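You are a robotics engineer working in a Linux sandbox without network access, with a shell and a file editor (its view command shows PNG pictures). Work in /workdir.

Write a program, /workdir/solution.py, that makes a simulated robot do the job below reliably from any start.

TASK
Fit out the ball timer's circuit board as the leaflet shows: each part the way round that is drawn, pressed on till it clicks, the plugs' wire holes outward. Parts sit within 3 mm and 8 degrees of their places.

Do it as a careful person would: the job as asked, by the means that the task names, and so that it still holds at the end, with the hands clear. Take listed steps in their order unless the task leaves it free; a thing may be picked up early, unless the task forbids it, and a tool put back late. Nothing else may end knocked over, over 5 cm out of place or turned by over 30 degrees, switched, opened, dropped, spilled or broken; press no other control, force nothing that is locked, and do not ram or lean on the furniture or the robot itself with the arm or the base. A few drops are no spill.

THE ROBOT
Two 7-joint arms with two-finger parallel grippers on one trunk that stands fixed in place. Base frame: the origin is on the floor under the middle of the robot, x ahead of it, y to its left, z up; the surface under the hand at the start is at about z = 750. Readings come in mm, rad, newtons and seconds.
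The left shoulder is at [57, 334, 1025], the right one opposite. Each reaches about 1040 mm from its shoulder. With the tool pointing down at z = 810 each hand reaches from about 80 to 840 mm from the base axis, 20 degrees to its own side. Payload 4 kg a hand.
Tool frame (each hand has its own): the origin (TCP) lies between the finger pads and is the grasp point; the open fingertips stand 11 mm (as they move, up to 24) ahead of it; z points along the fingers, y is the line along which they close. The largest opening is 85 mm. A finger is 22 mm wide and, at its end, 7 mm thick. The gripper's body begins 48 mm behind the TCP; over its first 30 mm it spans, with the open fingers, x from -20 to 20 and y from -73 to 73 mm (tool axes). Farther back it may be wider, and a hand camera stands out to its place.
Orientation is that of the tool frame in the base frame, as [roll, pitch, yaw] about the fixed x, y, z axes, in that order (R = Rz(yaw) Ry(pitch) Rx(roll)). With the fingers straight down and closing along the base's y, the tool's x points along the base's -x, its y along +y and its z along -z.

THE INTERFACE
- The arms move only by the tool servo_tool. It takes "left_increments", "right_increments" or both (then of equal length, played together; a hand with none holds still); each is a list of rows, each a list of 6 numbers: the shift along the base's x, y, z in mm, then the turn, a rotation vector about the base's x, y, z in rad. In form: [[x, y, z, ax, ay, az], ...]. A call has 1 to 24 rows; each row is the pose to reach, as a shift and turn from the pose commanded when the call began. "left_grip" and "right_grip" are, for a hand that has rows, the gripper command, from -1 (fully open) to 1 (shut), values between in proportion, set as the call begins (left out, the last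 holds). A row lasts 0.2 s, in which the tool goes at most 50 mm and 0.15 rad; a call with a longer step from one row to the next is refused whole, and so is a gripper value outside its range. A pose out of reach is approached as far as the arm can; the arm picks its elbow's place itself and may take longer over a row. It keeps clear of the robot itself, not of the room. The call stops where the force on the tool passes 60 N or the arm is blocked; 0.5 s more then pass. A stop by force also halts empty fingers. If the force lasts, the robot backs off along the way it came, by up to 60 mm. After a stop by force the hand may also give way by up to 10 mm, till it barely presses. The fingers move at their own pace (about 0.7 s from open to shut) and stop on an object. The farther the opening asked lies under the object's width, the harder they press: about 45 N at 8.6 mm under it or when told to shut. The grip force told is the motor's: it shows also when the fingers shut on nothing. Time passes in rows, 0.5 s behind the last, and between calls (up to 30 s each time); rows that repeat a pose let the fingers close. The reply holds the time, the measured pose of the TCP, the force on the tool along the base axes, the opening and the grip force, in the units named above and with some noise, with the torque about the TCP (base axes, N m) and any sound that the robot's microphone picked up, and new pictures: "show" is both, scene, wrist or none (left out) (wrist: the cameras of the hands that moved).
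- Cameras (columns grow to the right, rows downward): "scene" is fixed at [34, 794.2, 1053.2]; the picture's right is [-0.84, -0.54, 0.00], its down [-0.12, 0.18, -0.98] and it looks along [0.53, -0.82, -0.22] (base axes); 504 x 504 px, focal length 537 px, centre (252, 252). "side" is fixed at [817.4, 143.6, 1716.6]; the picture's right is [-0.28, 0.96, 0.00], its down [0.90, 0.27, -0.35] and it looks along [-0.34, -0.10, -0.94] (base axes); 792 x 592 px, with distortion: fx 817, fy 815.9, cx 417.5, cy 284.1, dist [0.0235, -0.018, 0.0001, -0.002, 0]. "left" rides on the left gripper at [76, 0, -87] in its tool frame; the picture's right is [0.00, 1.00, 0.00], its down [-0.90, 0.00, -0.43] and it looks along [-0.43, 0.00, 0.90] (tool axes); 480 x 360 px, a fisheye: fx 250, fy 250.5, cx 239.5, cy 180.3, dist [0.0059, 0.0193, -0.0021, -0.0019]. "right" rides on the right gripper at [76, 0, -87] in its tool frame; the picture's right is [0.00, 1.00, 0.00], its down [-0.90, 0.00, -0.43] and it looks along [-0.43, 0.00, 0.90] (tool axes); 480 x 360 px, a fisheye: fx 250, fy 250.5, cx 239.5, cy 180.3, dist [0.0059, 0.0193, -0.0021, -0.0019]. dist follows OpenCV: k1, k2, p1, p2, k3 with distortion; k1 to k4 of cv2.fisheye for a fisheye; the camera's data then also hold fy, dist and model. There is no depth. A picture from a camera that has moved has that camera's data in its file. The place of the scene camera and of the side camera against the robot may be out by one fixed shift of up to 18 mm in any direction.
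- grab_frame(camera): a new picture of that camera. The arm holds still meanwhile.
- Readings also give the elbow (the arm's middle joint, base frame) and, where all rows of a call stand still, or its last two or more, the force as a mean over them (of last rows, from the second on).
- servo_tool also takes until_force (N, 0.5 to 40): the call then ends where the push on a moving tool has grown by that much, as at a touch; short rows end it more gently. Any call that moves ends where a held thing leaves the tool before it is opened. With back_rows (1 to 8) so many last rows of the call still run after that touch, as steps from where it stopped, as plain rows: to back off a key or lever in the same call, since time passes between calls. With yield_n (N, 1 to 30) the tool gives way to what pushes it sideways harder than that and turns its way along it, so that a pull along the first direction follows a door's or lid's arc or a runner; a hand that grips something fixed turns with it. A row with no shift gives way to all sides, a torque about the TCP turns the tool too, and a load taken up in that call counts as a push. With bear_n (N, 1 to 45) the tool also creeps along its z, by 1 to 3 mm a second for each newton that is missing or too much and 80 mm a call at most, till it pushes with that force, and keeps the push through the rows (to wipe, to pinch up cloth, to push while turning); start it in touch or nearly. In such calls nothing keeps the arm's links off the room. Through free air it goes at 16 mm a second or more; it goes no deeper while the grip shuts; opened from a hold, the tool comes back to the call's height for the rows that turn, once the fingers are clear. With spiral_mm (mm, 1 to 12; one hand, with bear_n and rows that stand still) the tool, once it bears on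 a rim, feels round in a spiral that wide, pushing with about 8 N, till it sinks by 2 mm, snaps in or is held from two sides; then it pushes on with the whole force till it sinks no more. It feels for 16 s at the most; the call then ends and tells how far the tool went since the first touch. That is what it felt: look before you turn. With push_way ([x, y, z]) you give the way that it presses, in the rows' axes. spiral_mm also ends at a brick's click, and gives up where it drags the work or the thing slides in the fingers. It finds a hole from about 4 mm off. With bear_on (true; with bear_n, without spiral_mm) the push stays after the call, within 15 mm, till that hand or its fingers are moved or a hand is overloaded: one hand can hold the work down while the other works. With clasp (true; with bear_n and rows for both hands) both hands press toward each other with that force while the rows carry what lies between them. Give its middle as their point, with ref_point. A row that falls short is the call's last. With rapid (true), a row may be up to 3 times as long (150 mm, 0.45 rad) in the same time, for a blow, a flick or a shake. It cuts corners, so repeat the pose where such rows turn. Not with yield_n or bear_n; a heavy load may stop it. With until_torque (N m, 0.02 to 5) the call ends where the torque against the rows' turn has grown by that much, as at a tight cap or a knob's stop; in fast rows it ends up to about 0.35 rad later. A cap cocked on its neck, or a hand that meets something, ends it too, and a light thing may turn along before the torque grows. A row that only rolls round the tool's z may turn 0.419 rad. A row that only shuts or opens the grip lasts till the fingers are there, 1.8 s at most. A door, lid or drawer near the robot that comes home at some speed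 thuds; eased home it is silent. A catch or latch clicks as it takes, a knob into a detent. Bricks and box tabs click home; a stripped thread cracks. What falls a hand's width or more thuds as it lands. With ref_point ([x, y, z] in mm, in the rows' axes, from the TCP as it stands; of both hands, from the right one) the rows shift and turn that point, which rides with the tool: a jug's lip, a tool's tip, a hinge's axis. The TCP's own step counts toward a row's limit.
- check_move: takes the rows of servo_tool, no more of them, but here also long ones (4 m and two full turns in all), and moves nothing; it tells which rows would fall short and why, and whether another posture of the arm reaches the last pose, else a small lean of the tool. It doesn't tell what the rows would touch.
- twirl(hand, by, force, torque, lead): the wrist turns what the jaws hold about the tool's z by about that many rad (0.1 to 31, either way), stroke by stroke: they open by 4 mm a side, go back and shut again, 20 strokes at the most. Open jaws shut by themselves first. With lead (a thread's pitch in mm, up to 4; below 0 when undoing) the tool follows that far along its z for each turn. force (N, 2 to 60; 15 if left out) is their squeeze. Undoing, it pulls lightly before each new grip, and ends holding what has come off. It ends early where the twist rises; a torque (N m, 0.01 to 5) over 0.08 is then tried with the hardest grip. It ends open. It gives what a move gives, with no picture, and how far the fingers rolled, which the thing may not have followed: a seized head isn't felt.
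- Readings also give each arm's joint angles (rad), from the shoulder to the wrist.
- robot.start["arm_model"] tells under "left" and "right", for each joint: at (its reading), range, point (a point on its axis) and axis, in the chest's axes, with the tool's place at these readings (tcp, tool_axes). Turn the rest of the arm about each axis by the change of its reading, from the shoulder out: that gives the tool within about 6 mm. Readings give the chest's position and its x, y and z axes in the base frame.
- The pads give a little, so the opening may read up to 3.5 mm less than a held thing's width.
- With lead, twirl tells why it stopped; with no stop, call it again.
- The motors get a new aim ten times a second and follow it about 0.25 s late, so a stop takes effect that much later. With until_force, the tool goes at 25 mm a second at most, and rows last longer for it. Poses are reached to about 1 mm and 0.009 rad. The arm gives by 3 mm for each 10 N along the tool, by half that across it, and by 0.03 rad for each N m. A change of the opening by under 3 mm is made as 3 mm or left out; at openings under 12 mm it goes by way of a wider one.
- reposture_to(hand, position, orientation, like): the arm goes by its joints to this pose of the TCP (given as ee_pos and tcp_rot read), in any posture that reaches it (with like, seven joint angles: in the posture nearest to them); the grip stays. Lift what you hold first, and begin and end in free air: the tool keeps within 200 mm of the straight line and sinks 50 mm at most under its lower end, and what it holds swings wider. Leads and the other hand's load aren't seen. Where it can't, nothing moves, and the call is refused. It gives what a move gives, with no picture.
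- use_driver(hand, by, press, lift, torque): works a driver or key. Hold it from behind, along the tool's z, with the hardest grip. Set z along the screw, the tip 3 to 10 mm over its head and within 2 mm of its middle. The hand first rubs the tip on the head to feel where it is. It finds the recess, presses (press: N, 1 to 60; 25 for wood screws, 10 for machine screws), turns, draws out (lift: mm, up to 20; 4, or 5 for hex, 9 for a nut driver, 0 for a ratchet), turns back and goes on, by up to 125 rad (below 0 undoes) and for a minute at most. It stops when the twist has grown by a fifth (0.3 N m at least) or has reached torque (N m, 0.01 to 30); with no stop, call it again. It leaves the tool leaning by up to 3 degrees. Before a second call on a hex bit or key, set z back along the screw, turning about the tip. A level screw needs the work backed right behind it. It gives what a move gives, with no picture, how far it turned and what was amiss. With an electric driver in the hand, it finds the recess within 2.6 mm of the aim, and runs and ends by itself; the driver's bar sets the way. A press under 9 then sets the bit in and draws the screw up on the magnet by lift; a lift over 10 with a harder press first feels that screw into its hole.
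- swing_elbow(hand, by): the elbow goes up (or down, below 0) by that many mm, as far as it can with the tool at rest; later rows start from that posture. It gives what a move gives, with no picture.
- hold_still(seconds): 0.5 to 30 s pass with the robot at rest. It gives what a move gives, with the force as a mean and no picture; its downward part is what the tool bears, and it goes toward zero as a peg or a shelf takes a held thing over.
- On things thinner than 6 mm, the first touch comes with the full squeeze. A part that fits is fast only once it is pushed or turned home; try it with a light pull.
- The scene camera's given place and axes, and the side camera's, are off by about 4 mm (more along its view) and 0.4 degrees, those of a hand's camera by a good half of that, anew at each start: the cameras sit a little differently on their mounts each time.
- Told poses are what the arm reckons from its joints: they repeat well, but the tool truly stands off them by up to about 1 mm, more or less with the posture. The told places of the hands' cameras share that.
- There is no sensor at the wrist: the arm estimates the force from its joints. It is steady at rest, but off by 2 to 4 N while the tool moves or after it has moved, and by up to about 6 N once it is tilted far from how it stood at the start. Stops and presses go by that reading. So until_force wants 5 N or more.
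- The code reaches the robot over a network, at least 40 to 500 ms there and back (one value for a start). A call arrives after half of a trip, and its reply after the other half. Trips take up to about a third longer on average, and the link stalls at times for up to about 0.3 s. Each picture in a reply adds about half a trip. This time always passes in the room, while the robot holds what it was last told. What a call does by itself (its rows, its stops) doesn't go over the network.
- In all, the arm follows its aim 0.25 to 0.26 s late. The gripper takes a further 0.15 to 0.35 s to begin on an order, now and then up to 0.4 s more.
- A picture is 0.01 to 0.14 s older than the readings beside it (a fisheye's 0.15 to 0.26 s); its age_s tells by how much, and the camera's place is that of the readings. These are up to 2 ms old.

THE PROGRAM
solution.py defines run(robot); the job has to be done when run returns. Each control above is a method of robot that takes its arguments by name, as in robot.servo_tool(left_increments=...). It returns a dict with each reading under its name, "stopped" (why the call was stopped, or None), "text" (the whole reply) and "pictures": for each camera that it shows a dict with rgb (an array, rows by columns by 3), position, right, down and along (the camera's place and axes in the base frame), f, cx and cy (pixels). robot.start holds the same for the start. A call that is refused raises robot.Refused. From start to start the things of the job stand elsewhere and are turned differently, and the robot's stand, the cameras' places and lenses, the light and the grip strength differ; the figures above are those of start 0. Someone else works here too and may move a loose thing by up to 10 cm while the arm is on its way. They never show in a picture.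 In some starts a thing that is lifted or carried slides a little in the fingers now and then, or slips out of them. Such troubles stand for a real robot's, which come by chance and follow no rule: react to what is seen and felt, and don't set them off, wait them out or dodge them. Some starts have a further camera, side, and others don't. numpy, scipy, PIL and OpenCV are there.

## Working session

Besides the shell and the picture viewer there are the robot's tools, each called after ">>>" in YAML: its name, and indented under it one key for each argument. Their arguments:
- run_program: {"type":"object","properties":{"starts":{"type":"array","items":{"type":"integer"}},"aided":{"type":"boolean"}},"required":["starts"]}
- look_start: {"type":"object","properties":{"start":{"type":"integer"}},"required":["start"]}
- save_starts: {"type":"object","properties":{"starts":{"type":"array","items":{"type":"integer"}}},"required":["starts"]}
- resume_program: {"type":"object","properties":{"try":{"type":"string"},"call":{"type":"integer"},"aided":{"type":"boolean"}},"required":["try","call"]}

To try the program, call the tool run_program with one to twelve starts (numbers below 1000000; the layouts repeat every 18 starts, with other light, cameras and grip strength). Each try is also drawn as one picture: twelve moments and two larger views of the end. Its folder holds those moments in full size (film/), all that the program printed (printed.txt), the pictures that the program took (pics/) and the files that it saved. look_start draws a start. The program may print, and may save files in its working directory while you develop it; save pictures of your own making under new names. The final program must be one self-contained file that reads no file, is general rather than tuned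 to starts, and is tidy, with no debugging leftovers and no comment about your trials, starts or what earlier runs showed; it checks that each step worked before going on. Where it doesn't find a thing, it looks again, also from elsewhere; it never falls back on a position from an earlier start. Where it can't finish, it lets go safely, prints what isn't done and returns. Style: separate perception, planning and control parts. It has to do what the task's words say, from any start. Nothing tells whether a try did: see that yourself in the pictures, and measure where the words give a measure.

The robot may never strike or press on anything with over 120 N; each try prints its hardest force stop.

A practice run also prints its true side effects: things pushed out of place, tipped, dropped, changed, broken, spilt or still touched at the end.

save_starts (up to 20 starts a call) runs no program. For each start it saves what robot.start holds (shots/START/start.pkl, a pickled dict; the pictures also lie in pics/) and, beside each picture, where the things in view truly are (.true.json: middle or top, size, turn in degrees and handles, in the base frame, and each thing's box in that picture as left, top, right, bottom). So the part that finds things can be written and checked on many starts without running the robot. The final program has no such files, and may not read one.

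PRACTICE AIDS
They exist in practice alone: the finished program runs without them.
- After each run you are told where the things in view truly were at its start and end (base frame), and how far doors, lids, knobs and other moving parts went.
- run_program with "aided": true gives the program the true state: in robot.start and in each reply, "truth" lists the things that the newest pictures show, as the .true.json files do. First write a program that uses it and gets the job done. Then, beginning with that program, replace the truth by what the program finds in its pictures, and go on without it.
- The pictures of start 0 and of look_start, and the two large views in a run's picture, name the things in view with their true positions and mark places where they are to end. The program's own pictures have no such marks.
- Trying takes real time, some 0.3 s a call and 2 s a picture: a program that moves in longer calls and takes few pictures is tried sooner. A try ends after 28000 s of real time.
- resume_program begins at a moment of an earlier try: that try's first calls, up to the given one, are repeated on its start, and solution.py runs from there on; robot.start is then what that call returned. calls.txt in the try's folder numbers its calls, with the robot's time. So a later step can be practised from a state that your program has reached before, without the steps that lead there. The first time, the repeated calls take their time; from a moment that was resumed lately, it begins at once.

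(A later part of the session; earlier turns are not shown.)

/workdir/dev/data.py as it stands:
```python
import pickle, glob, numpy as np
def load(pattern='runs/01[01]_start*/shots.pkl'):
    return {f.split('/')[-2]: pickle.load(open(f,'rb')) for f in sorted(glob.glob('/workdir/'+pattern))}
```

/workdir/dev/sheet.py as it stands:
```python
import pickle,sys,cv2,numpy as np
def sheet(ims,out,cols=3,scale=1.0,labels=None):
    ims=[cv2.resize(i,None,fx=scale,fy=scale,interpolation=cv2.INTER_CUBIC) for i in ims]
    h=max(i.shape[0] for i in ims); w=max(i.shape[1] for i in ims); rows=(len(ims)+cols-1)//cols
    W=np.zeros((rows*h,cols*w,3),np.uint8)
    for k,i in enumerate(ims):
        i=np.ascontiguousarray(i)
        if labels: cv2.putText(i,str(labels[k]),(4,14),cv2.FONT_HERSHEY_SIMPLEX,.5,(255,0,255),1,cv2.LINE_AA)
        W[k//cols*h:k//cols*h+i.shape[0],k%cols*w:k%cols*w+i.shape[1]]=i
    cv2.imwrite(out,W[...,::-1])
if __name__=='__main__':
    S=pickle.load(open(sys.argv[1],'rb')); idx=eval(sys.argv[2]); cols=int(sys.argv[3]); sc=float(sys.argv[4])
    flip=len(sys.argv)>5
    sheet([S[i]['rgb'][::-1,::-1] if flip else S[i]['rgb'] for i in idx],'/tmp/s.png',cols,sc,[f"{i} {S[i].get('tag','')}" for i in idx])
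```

View /tmp/s.png

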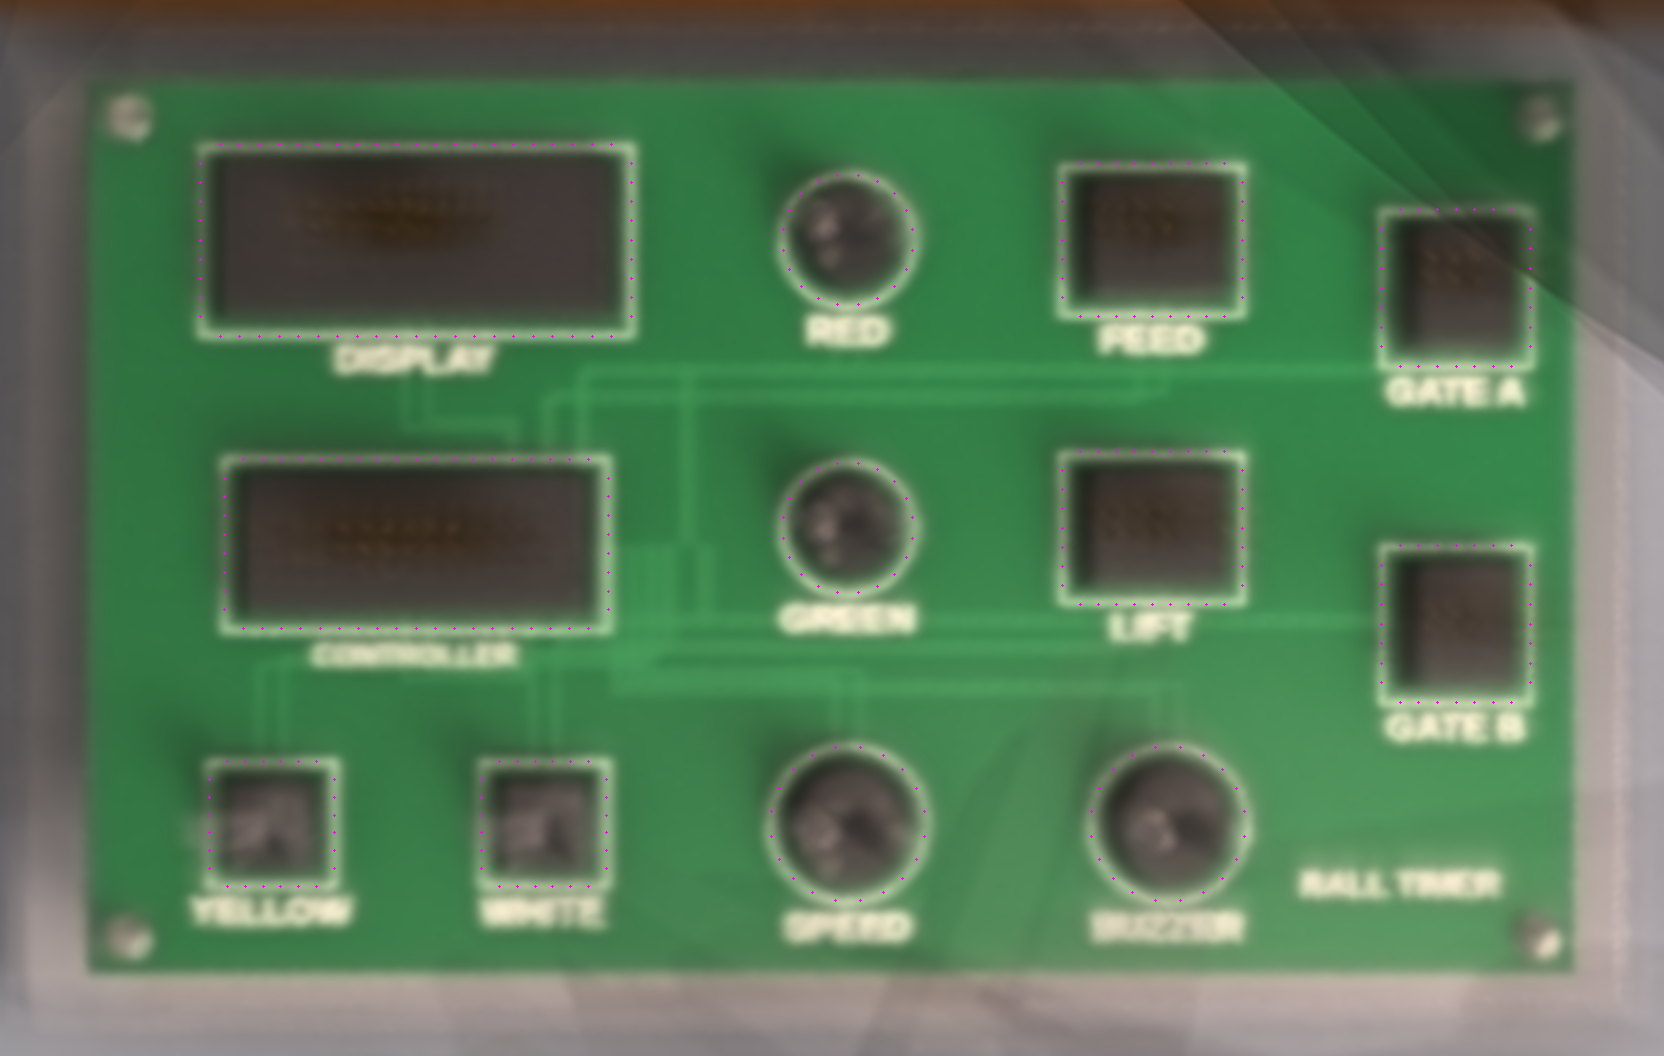

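```bash
cd /workdir/dev; ls -la; cat geom.py hand.py kin.py
```

```text
total 132
drwxr-xr-x 2 agent agent 4096 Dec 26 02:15 .
drwxr-xr-x 7 agent agent 4096 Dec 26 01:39 ..
-rw-r--r-- 1 agent agent 3228 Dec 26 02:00 c1.py
-rw-r--r-- 1 agent agent 1204 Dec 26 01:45 cam.py
-rw-r--r-- 1 agent agent 3829 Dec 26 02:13 camera.py
-rw-r--r-- 1 agent agent 4742 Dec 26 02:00 control.py
-rw-r--r-- 1 agent agent  188 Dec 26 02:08 data.py
-rw-r--r-- 1 agent agent  557 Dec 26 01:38 e1.py
-rw-r--r-- 1 agent agent  850 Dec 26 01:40 e2.py
-rw-r--r-- 1 agent agent  902 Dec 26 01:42 e3.py
-rw-r--r-- 1 agent agent 1215 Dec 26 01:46 e4.py
-rw-r--r-- 1 agent agent  622 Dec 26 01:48 e5.py
-rw-r--r-- 1 agent agent  958 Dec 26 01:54 e6.py
-rw-r--r-- 1 agent agent  435 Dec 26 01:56 e7.py
-rw-r--r-- 1 agent agent 1342 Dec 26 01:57 e8.py
-rw-r--r-- 1 agent agent 2964 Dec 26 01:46 fitboard.py
-rw-r--r-- 1 agent agent 1093 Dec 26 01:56 geom.py
-rw-r--r-- 1 agent agent 2559 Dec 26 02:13 hand.py
-rw-r--r-- 1 agent agent 3623 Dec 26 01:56 kin.py
-rw-r--r-- 1 agent agent  825 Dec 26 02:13 lib.py
-rw-r--r-- 1 agent agent  603 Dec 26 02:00 log.py
-rw-r--r-- 1 agent agent 5070 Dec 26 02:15 match.py
-rwxr-xr-x 1 agent agent  126 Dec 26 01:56 mk.sh
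-rw-r--r-- 1 agent agent 4720 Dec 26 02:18 outline.py
-rw-r--r-- 1 agent agent 6317 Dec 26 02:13 parts.py
-rw-r--r-- 1 agent agent  893 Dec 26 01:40 sheet.py
-rw-r--r-- 1 agent agent  825 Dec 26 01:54 swivel.py
-rw-r--r-- 1 agent agent 1310 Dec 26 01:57 x2.py
-rw-r--r-- 1 agent agent 3105 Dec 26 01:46 xlib.py
import itertools
from dataclasses import dataclass, field

import cv2
import numpy as np
from scipy.spatial import ConvexHull
from scipy.spatial.transform import Rotation

X, Y, Z = np.eye(3)


def unit(v):
    return v / np.maximum(np.linalg.norm(v, axis=-1, keepdims=True), 1e-12)


def cross(a, b):
    return np.array([a[1] * b[2] - a[2] * b[1], a[2] * b[0] - a[0] * b[2], a[0] * b[1] - a[1] * b[0]])


def spin(rotvec):
    return cv2.Rodrigues(np.asarray(rotvec, float))[0]


def turn(axis, angle):
    return spin(axis * angle)


def rotvec(rot):
    return Rotation.from_matrix(rot).as_rotvec()


def angle_between(a, b):
    return float(np.arccos(np.clip(a @ b, -1, 1)))


@dataclass(frozen=True, eq=False)
class Pose:
    R: np.ndarray
    p: np.ndarray

    def __matmul__(self, other):
        return Pose(self.R @ other.R, self.R @ other.p + self.p)

    def apply(self, points):
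        return np.asarray(points) @ self.R.T + self.p

    def inverse(self):
        return Pose(self.R.T, -self.R.T @ self.p)

    def shifted(self, by):
        return Pose(self.R, self.p + by)


DOWN = np.diag([-1.0, 1.0, -1.0])
CAMERA = np.array([76.0, 0.0, -87.0])
SIGHT = unit(np.array([-0.33, 0.0, 0.94]))
OPEN = 85.0
PAD_HALF = 11.0


def tip_reach(gap):
    """How far the fingertips stand ahead of the TCP at an opening."""
    return np.sqrt(57.15 ** 2 - (gap / 2 - 4.9) ** 2) - 33.3


def aimed(heading, lean):
    """Tool orientation with the camera's side toward `heading` and the fingers leaning that way."""
    return turn(Z, heading + np.pi) @ turn(Y, lean) @ DOWN


def lattice(xs, ys, zs):
    return np.array(list(itertools.product(xs, ys, zs)), float)


def finger_points(gap):
    """Points on both fingers, in the tool frame."""
    one = np.vstack([lattice(np.linspace(-11, 11, 7), (0, 3.5, 7), (0, -5, -11, -18, -26)),
                     lattice((-8, -3, 3, 8), (10, 13), (-4, -11, -18, -26))]) + [0, gap / 2, tip_reach(gap)]
    return np.vstack([one, one * [1, -1, 1]])


def body_points(gap):
    """Points on the linkage, the gripper's body, the camera and the wrist, in the tool frame."""
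    knuckle, joint = np.array([0, 68, -72]), np.array([0, gap / 2 + 27, tip_reach(gap) - 47])
    spine = [joint + (knuckle - joint) * k for k in np.linspace(0, 1, 5)]
    spine += [[0, gap / 2 + y, tip_reach(gap) + z] for y, z in ((0, -36), (13, -36), (20, -42))]
    linkage = (np.array(spine)[:, None] + lattice((-18, -6, 6, 18), [0], [0])).reshape(-1, 3)
    round_ = np.linspace(0, 2 * np.pi, 18, endpoint=False)
    rings = [np.c_[r * np.cos(round_), r * np.sin(round_), np.full(18, z)]
             for r, z in ((38, -100), (38, -115), (38, -130), (40, -160), (44, -220), (50, -310))]
    across = (-15, -5, 5, 15)
    return np.vstack([linkage, linkage * [1, -1, 1], *rings,
                      lattice((-56, -44, -32), across, (-82, -95, -108, -120)),
                      *[lattice([x], across, [z]) for x, z in ((62, -94), (76, -87), (90, -81), (99, -104))],
                      lattice((60, 80), np.linspace(-48, 48, 7), (-142, -168))])


def hand_pieces(gap):
    """Convex pieces of the gripper that hide the room from its camera, in the tool frame."""
    tip, inner = tip_reach(gap), gap / 2
    pad = lattice((-11, 11), (inner, inner + 7), (tip, tip - 38))
    back = lattice((-9, 9), (inner + 7, inner + 14), (tip - 6, tip - 38))
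    link = np.vstack([lattice((-19, 19), (inner + 2, inner + 32), (tip - 34, tip - 50)), lattice((-19, 19), (6, 74), [-76])])
    palm = lattice((-37, 0, 37), (-40, 0, 40), (-68, -100))
    return [palm] + [piece * [1, side, 1] for piece in (pad, back, link) for side in (1, -1)]


class ArmModel:
    """Closed-form kinematics of one arm, with the elbow's swivel as the free choice."""

    SWIVELS = np.radians(np.arange(-30, 61, 10))

    def __init__(self, model, chest_position, chest_axes):
        rot, shift, axes, points = np.eye(3), np.zeros(3), [], []
        for angle, point, axis in zip(model["at"], np.array(model["point"]), np.array(model["axis"])):
            axes.append(rot @ axis)
            points.append(rot @ point + shift)
            back = Rotation.from_rotvec(-angle * unit(axis)).as_matrix()
            shift, rot = shift + rot @ (point - back @ point), rot @ back
        self.signs = np.sign(np.sum(axes, axis=1))
        self.limits = np.array(model["range"])
        self.tool_zero = rot @ np.array(model["tool_axes"]).T
        self.upper, self.fore = points[3][2] - points[1][2], points[5][2] - points[3][2]
        self.hand = (rot @ model["tcp"] + shift)[2] - points[5][2]
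        self.chest = np.array(chest_axes).T
        self.shoulder = chest_position + self.chest @ [points[0][0], points[0][1], points[1][2]]
        self.side = np.sign(points[0][1])

    def forward(self, joints):
        """The tool's pose at these joint angles."""
        rot, place = self.chest, self.shoulder
        lengths = (0, self.upper, 0, self.fore, 0, self.hand, 0)
        for k, angle in enumerate(self.signs * joints):
            rot = rot @ turn(Y if k % 2 else Z, angle)
            place = place + lengths[k] * rot[:, 2]
        return Pose(rot @ self.tool_zero, place)

    def postures(self, tool):
        """Joint angles for each swivel, and how much room each leaves to limits and singular postures."""
        reach = self.chest.T @ (tool.p - self.hand * tool.R[:, 2] - self.shoulder)
        length = np.linalg.norm(reach)
        slack = self.upper + self.fore - length
        if slack <= 0 or length < 250:
            return None, np.full(len(self.SWIVELS), -1.0)
        along = reach / length
        up = unit(Z - along[2] * along)
        out = self.side * cross(up, along)
        ahead = (length ** 2 + self.upper ** 2 - self.fore ** 2) / (2 * length)
        swing = np.outer(np.cos(self.SWIVELS), up) + np.outer(np.sin(self.SWIVELS), out)
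        elbow = ahead * along + np.sqrt(self.upper ** 2 - ahead ** 2) * swing
        first, second = elbow / self.upper, (reach - elbow) / self.fore
        wanted = self.chest.T @ tool.R @ self.tool_zero.T
        links = [np.broadcast_to(v, first.shape) for v in (Z, first, second, wanted[:, 2])]
        hinges = [np.cross(a, b) for a, b in zip(links, links[1:])]
        hinges = [np.broadcast_to(Y, first.shape), *hinges, np.broadcast_to(wanted[:, 1], first.shape)]
        joints = np.empty((len(first), 7))
        for k in range(4):
            a, b = hinges[k], hinges[k + 1]
            joints[:, 2 * k] = np.arctan2((np.cross(a, b) * links[k]).sum(1), (a * b).sum(1))
        for k in range(3):
            joints[:, 2 * k + 1] = np.arccos(np.clip((links[k] * links[k + 1]).sum(1), -1, 1))
        joints *= self.signs
        room = np.minimum(joints - self.limits[:, 0], self.limits[:, 1] - joints)
        room[:, 3] = min(slack / 60, room[0, 3])
        room[:, 5] = np.minimum(room[:, 5], joints[:, 5] - 0.15)
        return joints, room.min(1)

    def solve(self, tool):
        """The most comfortable joint angles for a pose and their room; under 0 is out of reach."""
        joints, room = self.postures(tool)
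        if joints is None:
            return None, -1.0
        best = np.argmax(np.minimum(room, 0.5) - 0.25 * np.abs(self.SWIVELS - 0.2))
        return joints[best], room[best]
```

```bash
cd /workdir/dev; cat parts.py camera.py
```

```text
def oblong(length, width, x=0.0, y=0.0):
    return np.array([[-1, -1], [1, -1], [1, 1], [-1, 1]]) * [length / 2, width / 2] + [x, y]


def circle(radius, x=0.0, y=0.0, corners=20):
    angles = np.linspace(0, 2 * np.pi, corners, endpoint=False)
    return radius * np.c_[np.cos(angles), np.sin(angles)] + [x, y]


def raised(outline, z):
    return np.c_[outline, np.full(len(outline), float(z))]


def solid(colour, *levels, top=None):
    """The faces of a convex body through outlines at rising heights, each as (corners, colour)."""
    rings = [raised(outline, z) for outline, z in levels]
    walls = [np.array([low[k - 1], low[k], high[k], high[k - 1]])
             for low, high in zip(rings, rings[1:]) for k in range(len(low))]
    return [(corners, colour) for corners in [rings[0][::-1], *walls]] + [(rings[-1], top or colour)]


def prism(colour, outline, low, high):
    return solid(colour, (outline, low), (outline, high))


def lathe(colour, *levels, top=None):
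    return solid(colour, *[(circle(radius), z) for radius, z in levels], top=top)


def on_top(colour, z, *outlines):
    return [(raised(outline, z), colour) for outline in outlines]


def beneath(colour, outline):
    return [(raised(outline, 0)[::-1], colour)]


def on_end(colour, x, *outlines):
    return [(np.roll(raised(outline, x), 1, axis=1), colour) for outline in outlines]


def digit(x):
    return [oblong(5, 1, x, y) for y in (-5.2, 0, 5.2)] + [oblong(1, 10, x + side) for side in (-2.8, 2.8)] + [
        oblong(1.2, 1.2, x + 4.6, -5.6)]


QUARTER = np.pi / 2
UPRIGHT, UPSIDE_DOWN = np.eye(3), turn(X, np.pi)
ON_SIDES = [turn(X, QUARTER), turn(X, -QUARTER)]
ON_ENDS = [turn(Y, QUARTER), turn(Y, -QUARTER)]


class Kind:
    """One sort of part: its shape about the middle of its box, and how it may lie, be held and be seated."""

    def __init__(self, name, colour, solids, rests, ways=1, shoulder=None):
        self.name, self.colour, self.rests, self.ways = name, colour, rests, ways
        self.round = ways > 4
        corners = np.vstack([corners for faces in solids for corners, _ in faces])
        self.size = np.ptp(corners, axis=0)
        middle = Z * self.size[2] / 2
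        self.hull = corners[ConvexHull(corners).vertices] - middle
        self.radius = np.linalg.norm(self.hull, axis=1).max()
        self.faces = [(corners - middle, colour, layer) for layer, faces in enumerate(solids) for corners, colour in faces]
        across = [0] if self.round else (-5, -2.5, 0, 2.5, 5)
        self.core = lattice(across, across, np.linspace(1, (shoulder or self.size[2]) - 1, 9)) - middle

    def drop(self, rot):
        """How far the part reaches below its middle in an orientation."""
        return -(self.hull @ rot[2]).min()


def lamp(colour):
    body = lathe(colour, (6.5, 0), (6.5, 9)) + beneath("shade", circle(3))
    dome = lathe(colour, (5, 9), (5, 15), (4.6, 17), (3.4, 18.7), (1, 20))
    return Kind(colour + " lamp", colour, [body, dome], [UPRIGHT, turn(Y, np.radians(104))], ways=24, shoulder=10)


def cap(colour):
    body = prism(colour, oblong(13, 13), 0, 11) + beneath("shade", oblong(5, 5))
    return Kind(colour + " button cap", colour, [body], [UPRIGHT, UPSIDE_DOWN, ON_ENDS[0]], ways=4)


DISPLAY = Kind("display", "red", [
    prism("black", oblong(50, 20), 0, 8.4) + beneath("shade", oblong(12, 4)),
    prism("red", oblong(50, 20), 8.4, 10),
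    prism("white", oblong(44, 17, -2), 10, 17) + on_top("black", 17, oblong(42.6, 15.6, -2))
    + on_top("white", 17, *[bar for x in (-18, -7.7, 2.7, 13) for bar in digit(x)]),
], [UPRIGHT, UPSIDE_DOWN, *ON_SIDES], shoulder=10)
CONTROLLER = Kind("controller", "blue", [
    prism("black", oblong(45, 18), 0, 8.4) + beneath("shade", oblong(12, 4)),
    prism("blue", oblong(45, 18), 8.4, 10) + on_top("white", 10, oblong(38, 1.4, 0, -7.5), oblong(38, 1.4, 0, 7.5)),
    prism("black", oblong(7, 7, 4), 10, 11),
    prism("white", oblong(4.5, 4, 14.5), 10, 12),
    prism("metal", oblong(8, 8, -18.5), 10, 14),
], [UPRIGHT, turn(Y, np.radians(176)), *ON_SIDES], shoulder=10)
RELAY = Kind("relay", "blue", [
    prism("blue", oblong(19, 15), 0, 16) + beneath("shade", oblong(10, 4))
    + on_top("white", 16, oblong(14, 3, 0, 3), oblong(6.5, 2.6, 0, -2.7)),
], [UPRIGHT, UPSIDE_DOWN, *ON_SIDES, *ON_ENDS])
PLUG = Kind("terminal plug", "green", [
    prism("green", oblong(15, 16), 0, 15) + beneath("shade", oblong(4, 9))
    + on_top("metal", 15, circle(2.3, -3, -3.8), circle(2.3, -3, 3.8))
    + on_end("shade", 7.5, oblong(5, 6, -3.8, 8), oblong(5, 6, 3.8, 8)),
], [UPRIGHT, UPSIDE_DOWN, *ON_SIDES, *ON_ENDS])
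KNOB = Kind("speed knob", "white", [
    lathe("mirror", (10, 0), (10, 16), (9, 17), top="white") + beneath("white", circle(9.5)) + beneath("shade", circle(3)),
], [UPRIGHT, UPSIDE_DOWN, ON_ENDS[0]], ways=24)
BUZZER = Kind("buzzer", "black", [
    lathe("black", (8, 0), (8, 11), (7.4, 12)) + beneath("shade", circle(3)) + on_top("shade", 12, circle(5))
    + on_top("black", 12, circle(4.4)),
], [UPRIGHT, UPSIDE_DOWN, ON_ENDS[0]], ways=24)
RED_LAMP, GREEN_LAMP, YELLOW_CAP, WHITE_CAP = lamp("red"), lamp("green"), cap("yellow"), cap("white")


@dataclass(frozen=True, eq=False)
class Socket:
    """A place on the board, in its frame: x to the right and y up as the leaflet draws it, z from the PCB's top."""

    label: str
    kind: Kind
    x: float
    y: float
    outline: np.ndarray


SOCKETS = [
    Socket("DISPLAY", DISPLAY, -52, 36, oblong(53.8, 24)),
    Socket("CONTROLLER", CONTROLLER, -52, -2, oblong(48, 21.2)),
    Socket("FEED", RELAY, 40, 36, oblong(22.5, 19.1)),
    Socket("LIFT", RELAY, 40, 0, oblong(22.5, 19.1)),
    Socket("RED", RED_LAMP, 2, 36, circle(8.3)),
    Socket("GREEN", GREEN_LAMP, 2, 0, circle(8.3)),
    Socket("SPEED", KNOB, 2, -37, circle(9.8)),
    Socket("BUZZER", BUZZER, 42, -37, circle(9.8)),
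    Socket("YELLOW", YELLOW_CAP, -70, -37, oblong(15.7, 15.7)),
    Socket("WHITE", WHITE_CAP, -36, -37, oblong(15.7, 15.7)),
    Socket("GATE A", PLUG, 78, 30, oblong(18.6, 19.6)),
    Socket("GATE B", PLUG, 78, -12, oblong(18.6, 19.6)),
]
PCB = oblong(186, 112)
MAT = oblong(680, 250)
PCB_OVER_MAT, MAT_OVER_TABLE, SEAT_HEIGHT, PIN_HEIGHT = 16.7, 7.0, 3.2, 9.3


@dataclass(eq=False)
class Part:
    kind: Kind
    pose: Pose
    quality: float = 1.0
    doubt: float = 0.0


def ramp(value, low, high):
    return np.clip((value - low) / (high - low), 0, 1)


def sample(image, pixels, method=cv2.INTER_LINEAR):
    return cv2.remap(image, pixels.astype(np.float32), None, method)


class View:
    """One picture of a hand camera, with the camera's pose in the base frame."""

    def __init__(self, picture, tool, gap, correction=None):
        told = Pose(np.array([picture["right"], picture["down"], picture["along"]]).T, np.array(picture["position"]))
        self.told, self.tool, self.gap = told, tool, gap
        self.camera = told @ correction if correction else told
        self.rgb = np.asarray(picture["rgb"], np.float32)
        self.focal = np.array([picture["f"], picture.get("fy", picture["f"])])
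        self.centre = np.array([picture["cx"], picture["cy"]])
        self.dist = picture["dist"]
        self.clear = self.beside_hand()
        self.grey = np.median(self.rgb[self.clear > 0], axis=0)

    def project(self, points):
        q = (points - self.camera.p) @ self.camera.R
        radius = np.maximum(np.hypot(q[..., 0], q[..., 1]), 1e-9)
        theta = np.arctan2(radius, q[..., 2])
        k, t2 = self.dist, np.minimum(theta * theta, 2.5)
        bent = theta * (1 + t2 * (k[0] + t2 * (k[1] + t2 * (k[2] + t2 * k[3]))))
        return self.centre + self.focal * q[..., :2] * (bent / radius)[..., None]

    def beside_hand(self):
        """1 where the picture shows the room, 0 where the gripper or the lens's rim hides it."""
        clear = np.zeros(self.rgb.shape[:2], np.float32)
        cv2.circle(clear, tuple(self.centre.astype(int).tolist()), 275, 1, -1)
        clear[:2], clear[:, :2], clear[:, -2:] = 0, 0, 0
        for piece in hand_pieces(self.gap):
            outline = cv2.convexHull(np.round(self.project(self.tool.apply(piece))).astype(np.int32))
            cv2.fillConvexPoly(clear, outline, 0)
        return cv2.erode(clear, np.ones((3, 3)))

    def sees(self, points):
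        return sample(self.clear, self.project(np.atleast_2d(points))[None])[0] > 0.99

    def balance(self, points):
        """Takes the colour at these points of the mat as the picture's measure of light."""
        seen = self.sees(points)
        if seen.sum() > 20:
            self.grey = np.median(sample(self.rgb, self.project(points[seen])[None])[0], axis=0)


HUES = {"blue": (142, 28), "green": (218, 24), "yellow": (273, 11), "orange": (300, 14), "red": (355, 24)}


def colour_maps(rgb, grey):
    """How well each pixel fits each colour, from 0 to 1, and the picture as brightness and two tints."""
    light = np.log(np.maximum(rgb, 0) / grey + 0.1)
    level = light.max(axis=-1)
    a, b = light[..., 0] - light[..., 1] - 0.08, light[..., 2] - light[..., 1] + 0.07
    strength, hue = np.hypot(a, b), np.degrees(np.arctan2(b, a))
    maps = {name: ramp(strength, 0.15, 0.3) * ramp(np.abs((hue - middle + 180) % 360 - 180), 1.4 * width, 0.8 * width)
            for name, (middle, width) in HUES.items()}
    maps["metal"] = np.maximum(ramp(strength, 0.1, 0.055), ramp(rgb.min(axis=-1), 235, 250))
    maps["white"] = maps["metal"] * ramp(level, -0.4, 0.1)
    maps["black"] = np.maximum(maps["metal"] * ramp(level, 0.05, -0.25), ramp(level, -0.7, -1.1))
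    maps["mat"] = ramp(np.hypot(a + 0.08, b - 0.07), 0.09, 0.04)
    return maps, np.dstack([light.mean(axis=-1), 1.2 * a, 1.2 * b])


def edge_maps(image, blur):
    """The strength of the edges, and their direction as the cosine and sine of twice its angle."""
    smooth = cv2.GaussianBlur(image, (0, 0), blur)
    dx, dy = (cv2.Sobel(smooth, -1, *order, scale=1 / 8) for order in ((1, 0), (0, 1)))
    cosine, sine = (dx * dx - dy * dy).sum(axis=-1), 2 * (dx * dy).sum(axis=-1)
    square = np.sqrt(cosine * cosine + sine * sine) + 1e-9
    return np.sqrt(square), cosine / square, sine / square
```

```bash
cd /workdir/dev; cat outline.py match.py control.py lib.py
```

```text
ACROSS = np.arange(-8, 9) / 4
LINE = (1 - (ACROSS / 0.8) ** 2) * np.exp(-(ACROSS / 0.8) ** 2 / 2)
LINE = (LINE - LINE.mean()) / 3
STEP = -ACROSS * np.exp(-ACROSS ** 2 / 2) / 3.5


def dashes(corners, spacing, closed=True):
    """Points along a polygon's sides, each with the side's direction."""
    found = []
    for a, b in zip(corners, np.roll(corners, -1, axis=0) if closed else corners[1:]):
        count = max(int(np.linalg.norm(b - a) / spacing), 1)
        found += [np.r_[a + (b - a) * (k + 1) / (count + 1), unit(b - a)] for k in range(count)]
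    return np.array(found)


def nudged(pose, by):
    return pose @ Pose(spin(by[3:]), by[:3])


def trace(view, image, points, tangents, kernel, reach):
    """For points of an outline: their pixels, the way across, and how far off and how clearly the picture shows it."""
    at = view.project(points)
    across = unit((view.project(points + 0.1 * tangents) - at)[:, ::-1] * [-1, 1])
    steps = np.arange(-6 * reach - 16, 6 * reach + 17) / 4
    profiles = sample(image, at[:, None] + steps[:, None] * across[:, None], cv2.INTER_CUBIC)
    response = np.lib.stride_tricks.sliding_window_view(profiles, len(kernel), axis=1) @ kernel
    steps = steps[8:-8]
    shifts = lattice(*[np.arange(-reach, reach + 0.5)] * 2, [0])[:, :2]
    offsets = shifts @ across.T
    votes = np.clip(response, 0, 0.3)[np.arange(len(at)), np.round((offsets - steps[0]) * 4).astype(int)].sum(axis=1)
    response[np.abs(steps - offsets[votes.argmax()][:, None]) > 2] = 0
    return at, across, steps[response.argmax(axis=1)], response.max(axis=1)


def fit_outline(pose, outline, pictures, kernel, spread, reach):
    """Shifts and turns a pose, about as far as `spread` allows, till the outline lies on lines or steps.

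    `pictures` holds (view, image, which points to use). Also gives the share of points that agree."""
    total, share = np.zeros(6), 0.0
    for width in (reach, 3, 2, 1):
        slopes, offsets, found = [], [], []
        for view, image, used in pictures:
            points, tangents = outline[used, :3], outline[used, 3:]
            at, across, offset, strength = trace(view, image, pose.apply(points), tangents @ pose.R.T, kernel, width)
            moved = [view.project(nudged(pose, by).apply(points)) - at for by in 1e-4 * np.eye(6)]
            slopes.append((np.array(moved) * across).sum(axis=-1).T * 1e4 * spread)
            offsets.append(offset)
            found.append(strength > 0.08)
        slopes, offsets, found = np.vstack(slopes), np.hstack(offsets), np.hstack(found)
        weights = found * 1.0
        for _ in range(5):
            step = np.linalg.solve(slopes.T * weights @ slopes + np.eye(6), slopes.T * weights @ offsets - total)
            misses = offsets - slopes @ step
            weights = found / (1 + (misses / 0.5) ** 2)
        pose, total, share = nudged(pose, step * spread), total + step, np.mean(found & (np.abs(misses) < 1))
    return pose, share


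PAD_EDGES = [([11, 6.4, -4], [11, 6.4, -8], 0.7), ([10.3, 1.5, -0.5], [10.3, 6, -0.5], 0.4),
             ([-6, 0, 1.7], [6, 0, 1.7], 1.0), ([-10.6, 0, -30], [-10.6, 0, -5], 1.5)]


def find_mount(view):
    """The correction to a camera's told pose that puts the open fingers where they show against the mat."""
    tip = np.array([0, view.gap / 2, tip_reach(view.gap)])
    one = np.vstack([dashes(tip + [a, b], spacing, closed=False) for a, b, spacing in PAD_EDGES])
    outline = np.vstack([one, one * [1, -1, 1, -1, 1, -1]])
    tool = view.told.inverse() @ view.tool
    outline = np.c_[tool.apply(outline[:, :3]), outline[:, 3:] @ tool.R.T]
    pictures = [(view, view.rgb.mean(axis=-1) / 100, slice(None))]
    spread = np.array([3, 3, 4, 0.001, 0.001, 0.001])
    fits = [fit_outline(view.told @ Pose(np.eye(3), Z * depth), outline, pictures, STEP, spread, 12)
            for depth in range(-6, 7, 2)]
    fitted, share = max(fits, key=lambda fit: fit[1])
    return fitted.inverse() @ view.told, share


MARKINGS = np.vstack([dashes(raised(socket.outline + [socket.x, socket.y], 0), 2.5) for socket in SOCKETS])


def fit_board(board, views, spread, reach):
    """The board's pose by the white lines round its sockets, and the share of these that were seen."""
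    pictures = []
    for view in views:
        points = board.apply(MARKINGS[:, :3])
        toward = (view.camera.p - points) @ board.R
        outward = np.cross(MARKINGS[:, 3:], Z)
        used = view.sees(points) & ((toward * outward).sum(axis=1) > -0.35 * toward[:, 2])
        if used.sum() > 25:
            pictures.append((view, view.rgb[..., 0] / view.grey[0], used))
    return fit_outline(board, MARKINGS, pictures, LINE, spread, reach) if pictures else (board, 0.0)


class Patch:
    """The piece of a picture round a point, resampled square to the line of sight, to match a part's shape against."""

    EDGE_WORTH, COLOUR_BAR, EDGE_BAR = 1.6, 0.4, 0.35

    def __init__(self, view, middle, kind, search):
        self.view, self.middle, self.kind = view, middle, kind
        self.distance = np.linalg.norm(middle - view.camera.p)
        ahead = (middle - view.camera.p) / self.distance
        right = unit(cross(view.camera.R[:, 1], ahead))
        self.axes = np.array([right, cross(ahead, right), ahead])
        self.pitch = max(0.8 * self.distance / view.focal[0], kind.radius / 45)
        self.inner, self.outer = int((1.05 * kind.radius) / self.pitch) + 4, int(search / self.pitch) + 2
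        steps = np.arange(-self.inner - self.outer, self.inner + self.outer + 1) * self.pitch
        pixels = view.project(middle + steps[:, None, None] * self.axes[1] + steps[:, None] * self.axes[0])
        self.rgb = sample(view.rgb, pixels, cv2.INTER_CUBIC)
        maps, tones = colour_maps(self.rgb, view.grey)
        strength, cosine, sine = edge_maps(tones, 0.8)
        sharp = strength / (cv2.GaussianBlur(strength, (0, 0), 3.5) + 0.02)
        self.colours = sorted({colour for _, colour, _ in kind.faces})
        self.known = [k for k, colour in enumerate(self.colours) if colour in maps]
        layers = [(maps[self.colours[k]] - self.COLOUR_BAR) * self.pitch ** 2 for k in self.known]
        layers += [layer * self.EDGE_WORTH * self.pitch for layer in (sharp * cosine, sharp * sine, -self.EDGE_BAR + 0 * sine)]
        clear = cv2.erode(sample(view.clear, pixels), np.ones((3, 3)))
        self.layers = [(layer * clear).astype(np.float32) for layer in layers]
        self.corners = np.vstack([corners for corners, _, _ in kind.faces])
        self.ends = np.cumsum([0] + [len(corners) for corners, _, _ in kind.faces])
        self.normals = unit(np.array([cross(c[1] - c[0], c[2] - c[1]) for c, _, _ in kind.faces]))
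        self.stacking = np.array([layer for _, _, layer in kind.faces])
        self.paint = np.array([[colour == other for other in self.colours] for _, colour, _ in kind.faces], np.float32)
        self.matt = np.array([0.25 if colour == "mirror" else 1.0 for _, colour, _ in kind.faces])[:, None]

    def pixels(self, offsets):
        local = offsets @ self.axes.T
        return local[..., :2] * self.distance / (self.distance + local[..., 2:]) / self.pitch

    def sketch(self, rot):
        """The colours and edges that the part would show in an orientation."""
        eye = rot.T @ (self.view.camera.p - self.middle)
        facing = np.flatnonzero(((eye - self.corners[self.ends[:-1]]) * self.normals).sum(axis=1) > 0)
        order = facing[np.argsort(self.stacking[facing] * np.sign(eye[2]), kind="stable")]
        size = 2 * self.inner + 1
        corners = np.round(((self.pixels(self.corners @ rot.T) + self.inner) * 3 + 1) * 16).astype(np.int32)
        index = np.zeros((3 * size, 3 * size), np.uint8)
        for k in order.tolist():
            cv2.fillConvexPoly(index, corners[self.ends[k]:self.ends[k + 1]], k + 1, shift=4)
        looks = np.zeros((256, 1, len(self.colours) + 4), np.float32)
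        looks[1:len(self.paint) + 1, 0] = np.c_[self.paint, 0.7 * self.normals, np.ones(len(self.paint))] * self.matt
        drawn = cv2.resize(looks[index, 0], (size, size), interpolation=cv2.INTER_AREA)
        strength, cosine, sine = edge_maps(drawn, 0.7)
        strength *= 0.65
        return [drawn[..., k] for k in self.known] + [strength * cosine, strength * sine, strength]

    def scores(self, rot, shifts):
        """How well the picture shows the part in an orientation at each shift, and what a clear match would score."""
        sketch = self.sketch(rot)
        fit = sum(cv2.matchTemplate(layer, np.ascontiguousarray(drawn), cv2.TM_CCORR) for layer, drawn in zip(self.layers, sketch))
        area = sum(drawn.sum() for drawn in sketch[:-3]) * self.pitch ** 2
        full = (1 - self.COLOUR_BAR) * area + (1.5 - self.EDGE_BAR) * self.EDGE_WORTH * self.pitch * sketch[-1].sum()
        return sample(fit, (self.pixels(shifts) + self.outer)[None], cv2.INTER_CUBIC)[0], full


def best_place(patches, rot, places):
    """The best of some places for a part in an orientation, as (score, share of a clear match, pose)."""
    results = [patch.scores(rot, places - patch.middle) for patch in patches]
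    total = sum(scores for scores, _ in results)
    best = total.argmax()
    return total[best], total[best] / sum(full for _, full in results), Pose(rot, places[best])


def grid(middle, reach, pitch, axes=(X, Y)):
    steps = np.arange(-int(reach / pitch), int(reach / pitch) + 1) * pitch
    return middle + np.array(list(itertools.product(steps, repeat=len(axes)))) @ np.array(axes)


def yaws(kind, rest, pitch):
    """The turns about the vertical that look different for a part lying this way."""
    upright = abs(rest[2, 2]) > 0.99
    return np.arange(0, 2 * np.pi / (kind.ways if upright else 1) - 1e-6, 1 if upright and kind.round else pitch)


class Link:
    """The robot with its latest readings."""

    def __init__(self, robot):
        self.robot, self.readings = robot, robot.start

    def call(self, tool, **arguments):
        reply = getattr(self.robot, tool)(**arguments)
        if "t" in reply:
            self.readings = reply
        return reply


class Arm:
    """Moves one arm, its gripper and its camera."""

    ROW_SHIFT, ROW_TURN, ROWS = 45.0, 0.13, 20

    def __init__(self, link, name):
        start = link.robot.start
        self.link, self.name, self.correction = link, name, None
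        self.model = ArmModel(start["arm_model"][name], np.array(start["chest position"]), start["chest axes"])

    def read(self, what):
        return np.array(self.link.readings[self.name + "_" + what], float)

    @property
    def pose(self):
        return Pose(Rotation.from_euler("xyz", self.read("tcp_rot")).as_matrix(), self.read("ee_pos"))

    @property
    def gap(self):
        return float(self.read("finger_gap"))

    def servo(self, rows, gap=None, **options):
        options[self.name + "_increments"] = np.asarray(rows, float).tolist()
        if gap is not None:
            options[self.name + "_grip"] = float(np.clip(1 - 2 * gap / OPEN, -1, 1))
        return self.link.call("servo_tool", **options)

    def follow(self, path, **options):
        """Goes through closely spaced poses; False where the arm stopped or fell short."""
        for first in range(0, len(path), self.ROWS):
            here, rows = self.pose, [np.zeros(6)]
            for pose in path[first:first + self.ROWS]:
                row = np.r_[pose.p - here.p, rotvec(pose.R @ here.R.T)]
                step = row - rows[-1]
                count = int(np.ceil(max(np.linalg.norm(step[:3]) / 49, np.linalg.norm(step[3:]) / 0.148, 1e-6)))
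                rows += list(np.linspace(rows[-1], row, count + 1)[1:])
            reply = self.servo((rows[1:] + rows[-1:])[:24], **options)
            if reply["stopped"]:
                return False
        return self.is_at(path[-1], 4)

    def is_at(self, goal, within):
        here = self.pose
        return np.linalg.norm(here.p - goal.p) < within and np.linalg.norm(rotvec(here.R @ goal.R.T)) < within / 100

    def move(self, goal, step=ROW_SHIFT, **options):
        """Goes to a pose in a straight line."""
        here = self.pose
        shift, swing = goal.p - here.p, rotvec(goal.R @ here.R.T)
        count = int(np.ceil(max(np.linalg.norm(shift) / step, np.linalg.norm(swing) / self.ROW_TURN, 1e-6)))
        return self.follow([Pose(spin(swing * k) @ here.R, here.p + shift * k)
                            for k in np.linspace(0, 1, count + 1)[1:]], **options)

    def reposture(self, goal, joints):
        try:
            self.link.call("reposture_to", hand=self.name, position=goal.p.tolist(), like=joints.tolist(),
                           orientation=Rotation.from_matrix(goal.R).as_euler("xyz").tolist())
        except self.link.robot.Refused:
            return False
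        return self.is_at(goal, 4)

    def travel(self, goal, height, **options):
        """Rises to a height, crosses over to above the goal in a comfortable posture and comes down to it."""
        here, joints = self.pose, self.read("joint angles")
        start = here.shifted(Z * max(0, height - here.p[2]))
        end = goal.shifted(Z * max(0, height - goal.p[2]))
        wanted, _ = self.model.solve(end)
        if wanted is None:
            return False
        count = int(np.ceil(max(np.linalg.norm(end.p - start.p) / self.ROW_SHIFT, 2)))
        while True:
            steps = np.linspace(0, 1, count + 1)
            turns = [self.model.forward(joints + (wanted - joints) * k).R for k in steps]
            if max(np.linalg.norm(rotvec(b @ a.T)) for a, b in zip(turns, turns[1:])) <= self.ROW_TURN:
                break
            count += 2
        rise = np.linspace(here.p, start.p, int(np.ceil((start.p[2] - here.p[2]) / self.ROW_SHIFT)) + 1)[1:]
        path = [Pose(here.R, p) for p in rise]
        path += [Pose(rot, start.p + (end.p - start.p) * k) for rot, k in zip(turns[1:-1], steps[1:-1])]
        arrived = self.follow(path + [end], **options)
        if self.link.readings["stopped"]:
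            return False
        if not arrived or np.abs(self.read("joint angles") - wanted).max() > 0.9:
            print('   tidy', arrived, np.round(self.read("joint angles") - wanted, 2))
            arrived = self.reposture(end, wanted) or arrived
        return arrived and (end.p[2] == goal.p[2] or self.move(goal))

    def picture(self):
        picture = self.link.call("grab_frame", camera=self.name)["pictures"][self.name]
        return View(picture, self.pose, self.gap, self.correction)


"""dev: load the modules as one namespace"""
import sys, pickle, time, glob
import numpy as np
np.set_printoptions(suppress=True, precision=2, linewidth=170)
sys.path.insert(0, '/workdir/dev')
import os
for _m in 'geom hand kin parts camera outline match bench plan control'.split():
    _f = f'/workdir/dev/{_m}.py'
    if os.path.exists(_f): exec(compile(open(_f).read(), _f, 'exec'))
from sheet import sheet
from data import load
def view_of(s, correction=None):
    r, h = s['read'], s['hand']
    return View(s, Pose(Rotation.from_euler('xyz', r[h + '_tcp_rot']).as_matrix(), np.array(r[h + '_ee_pos'])), r[h + '_finger_gap'], correction)
def true_board(S):
    c = [t for s in S for t in s['truth'] if t['name'] == 'timer circuit board'][0]['centre']
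    return Pose(turn(Z, -np.pi / 2), np.array([c[0], c[1], 773.7]))
```

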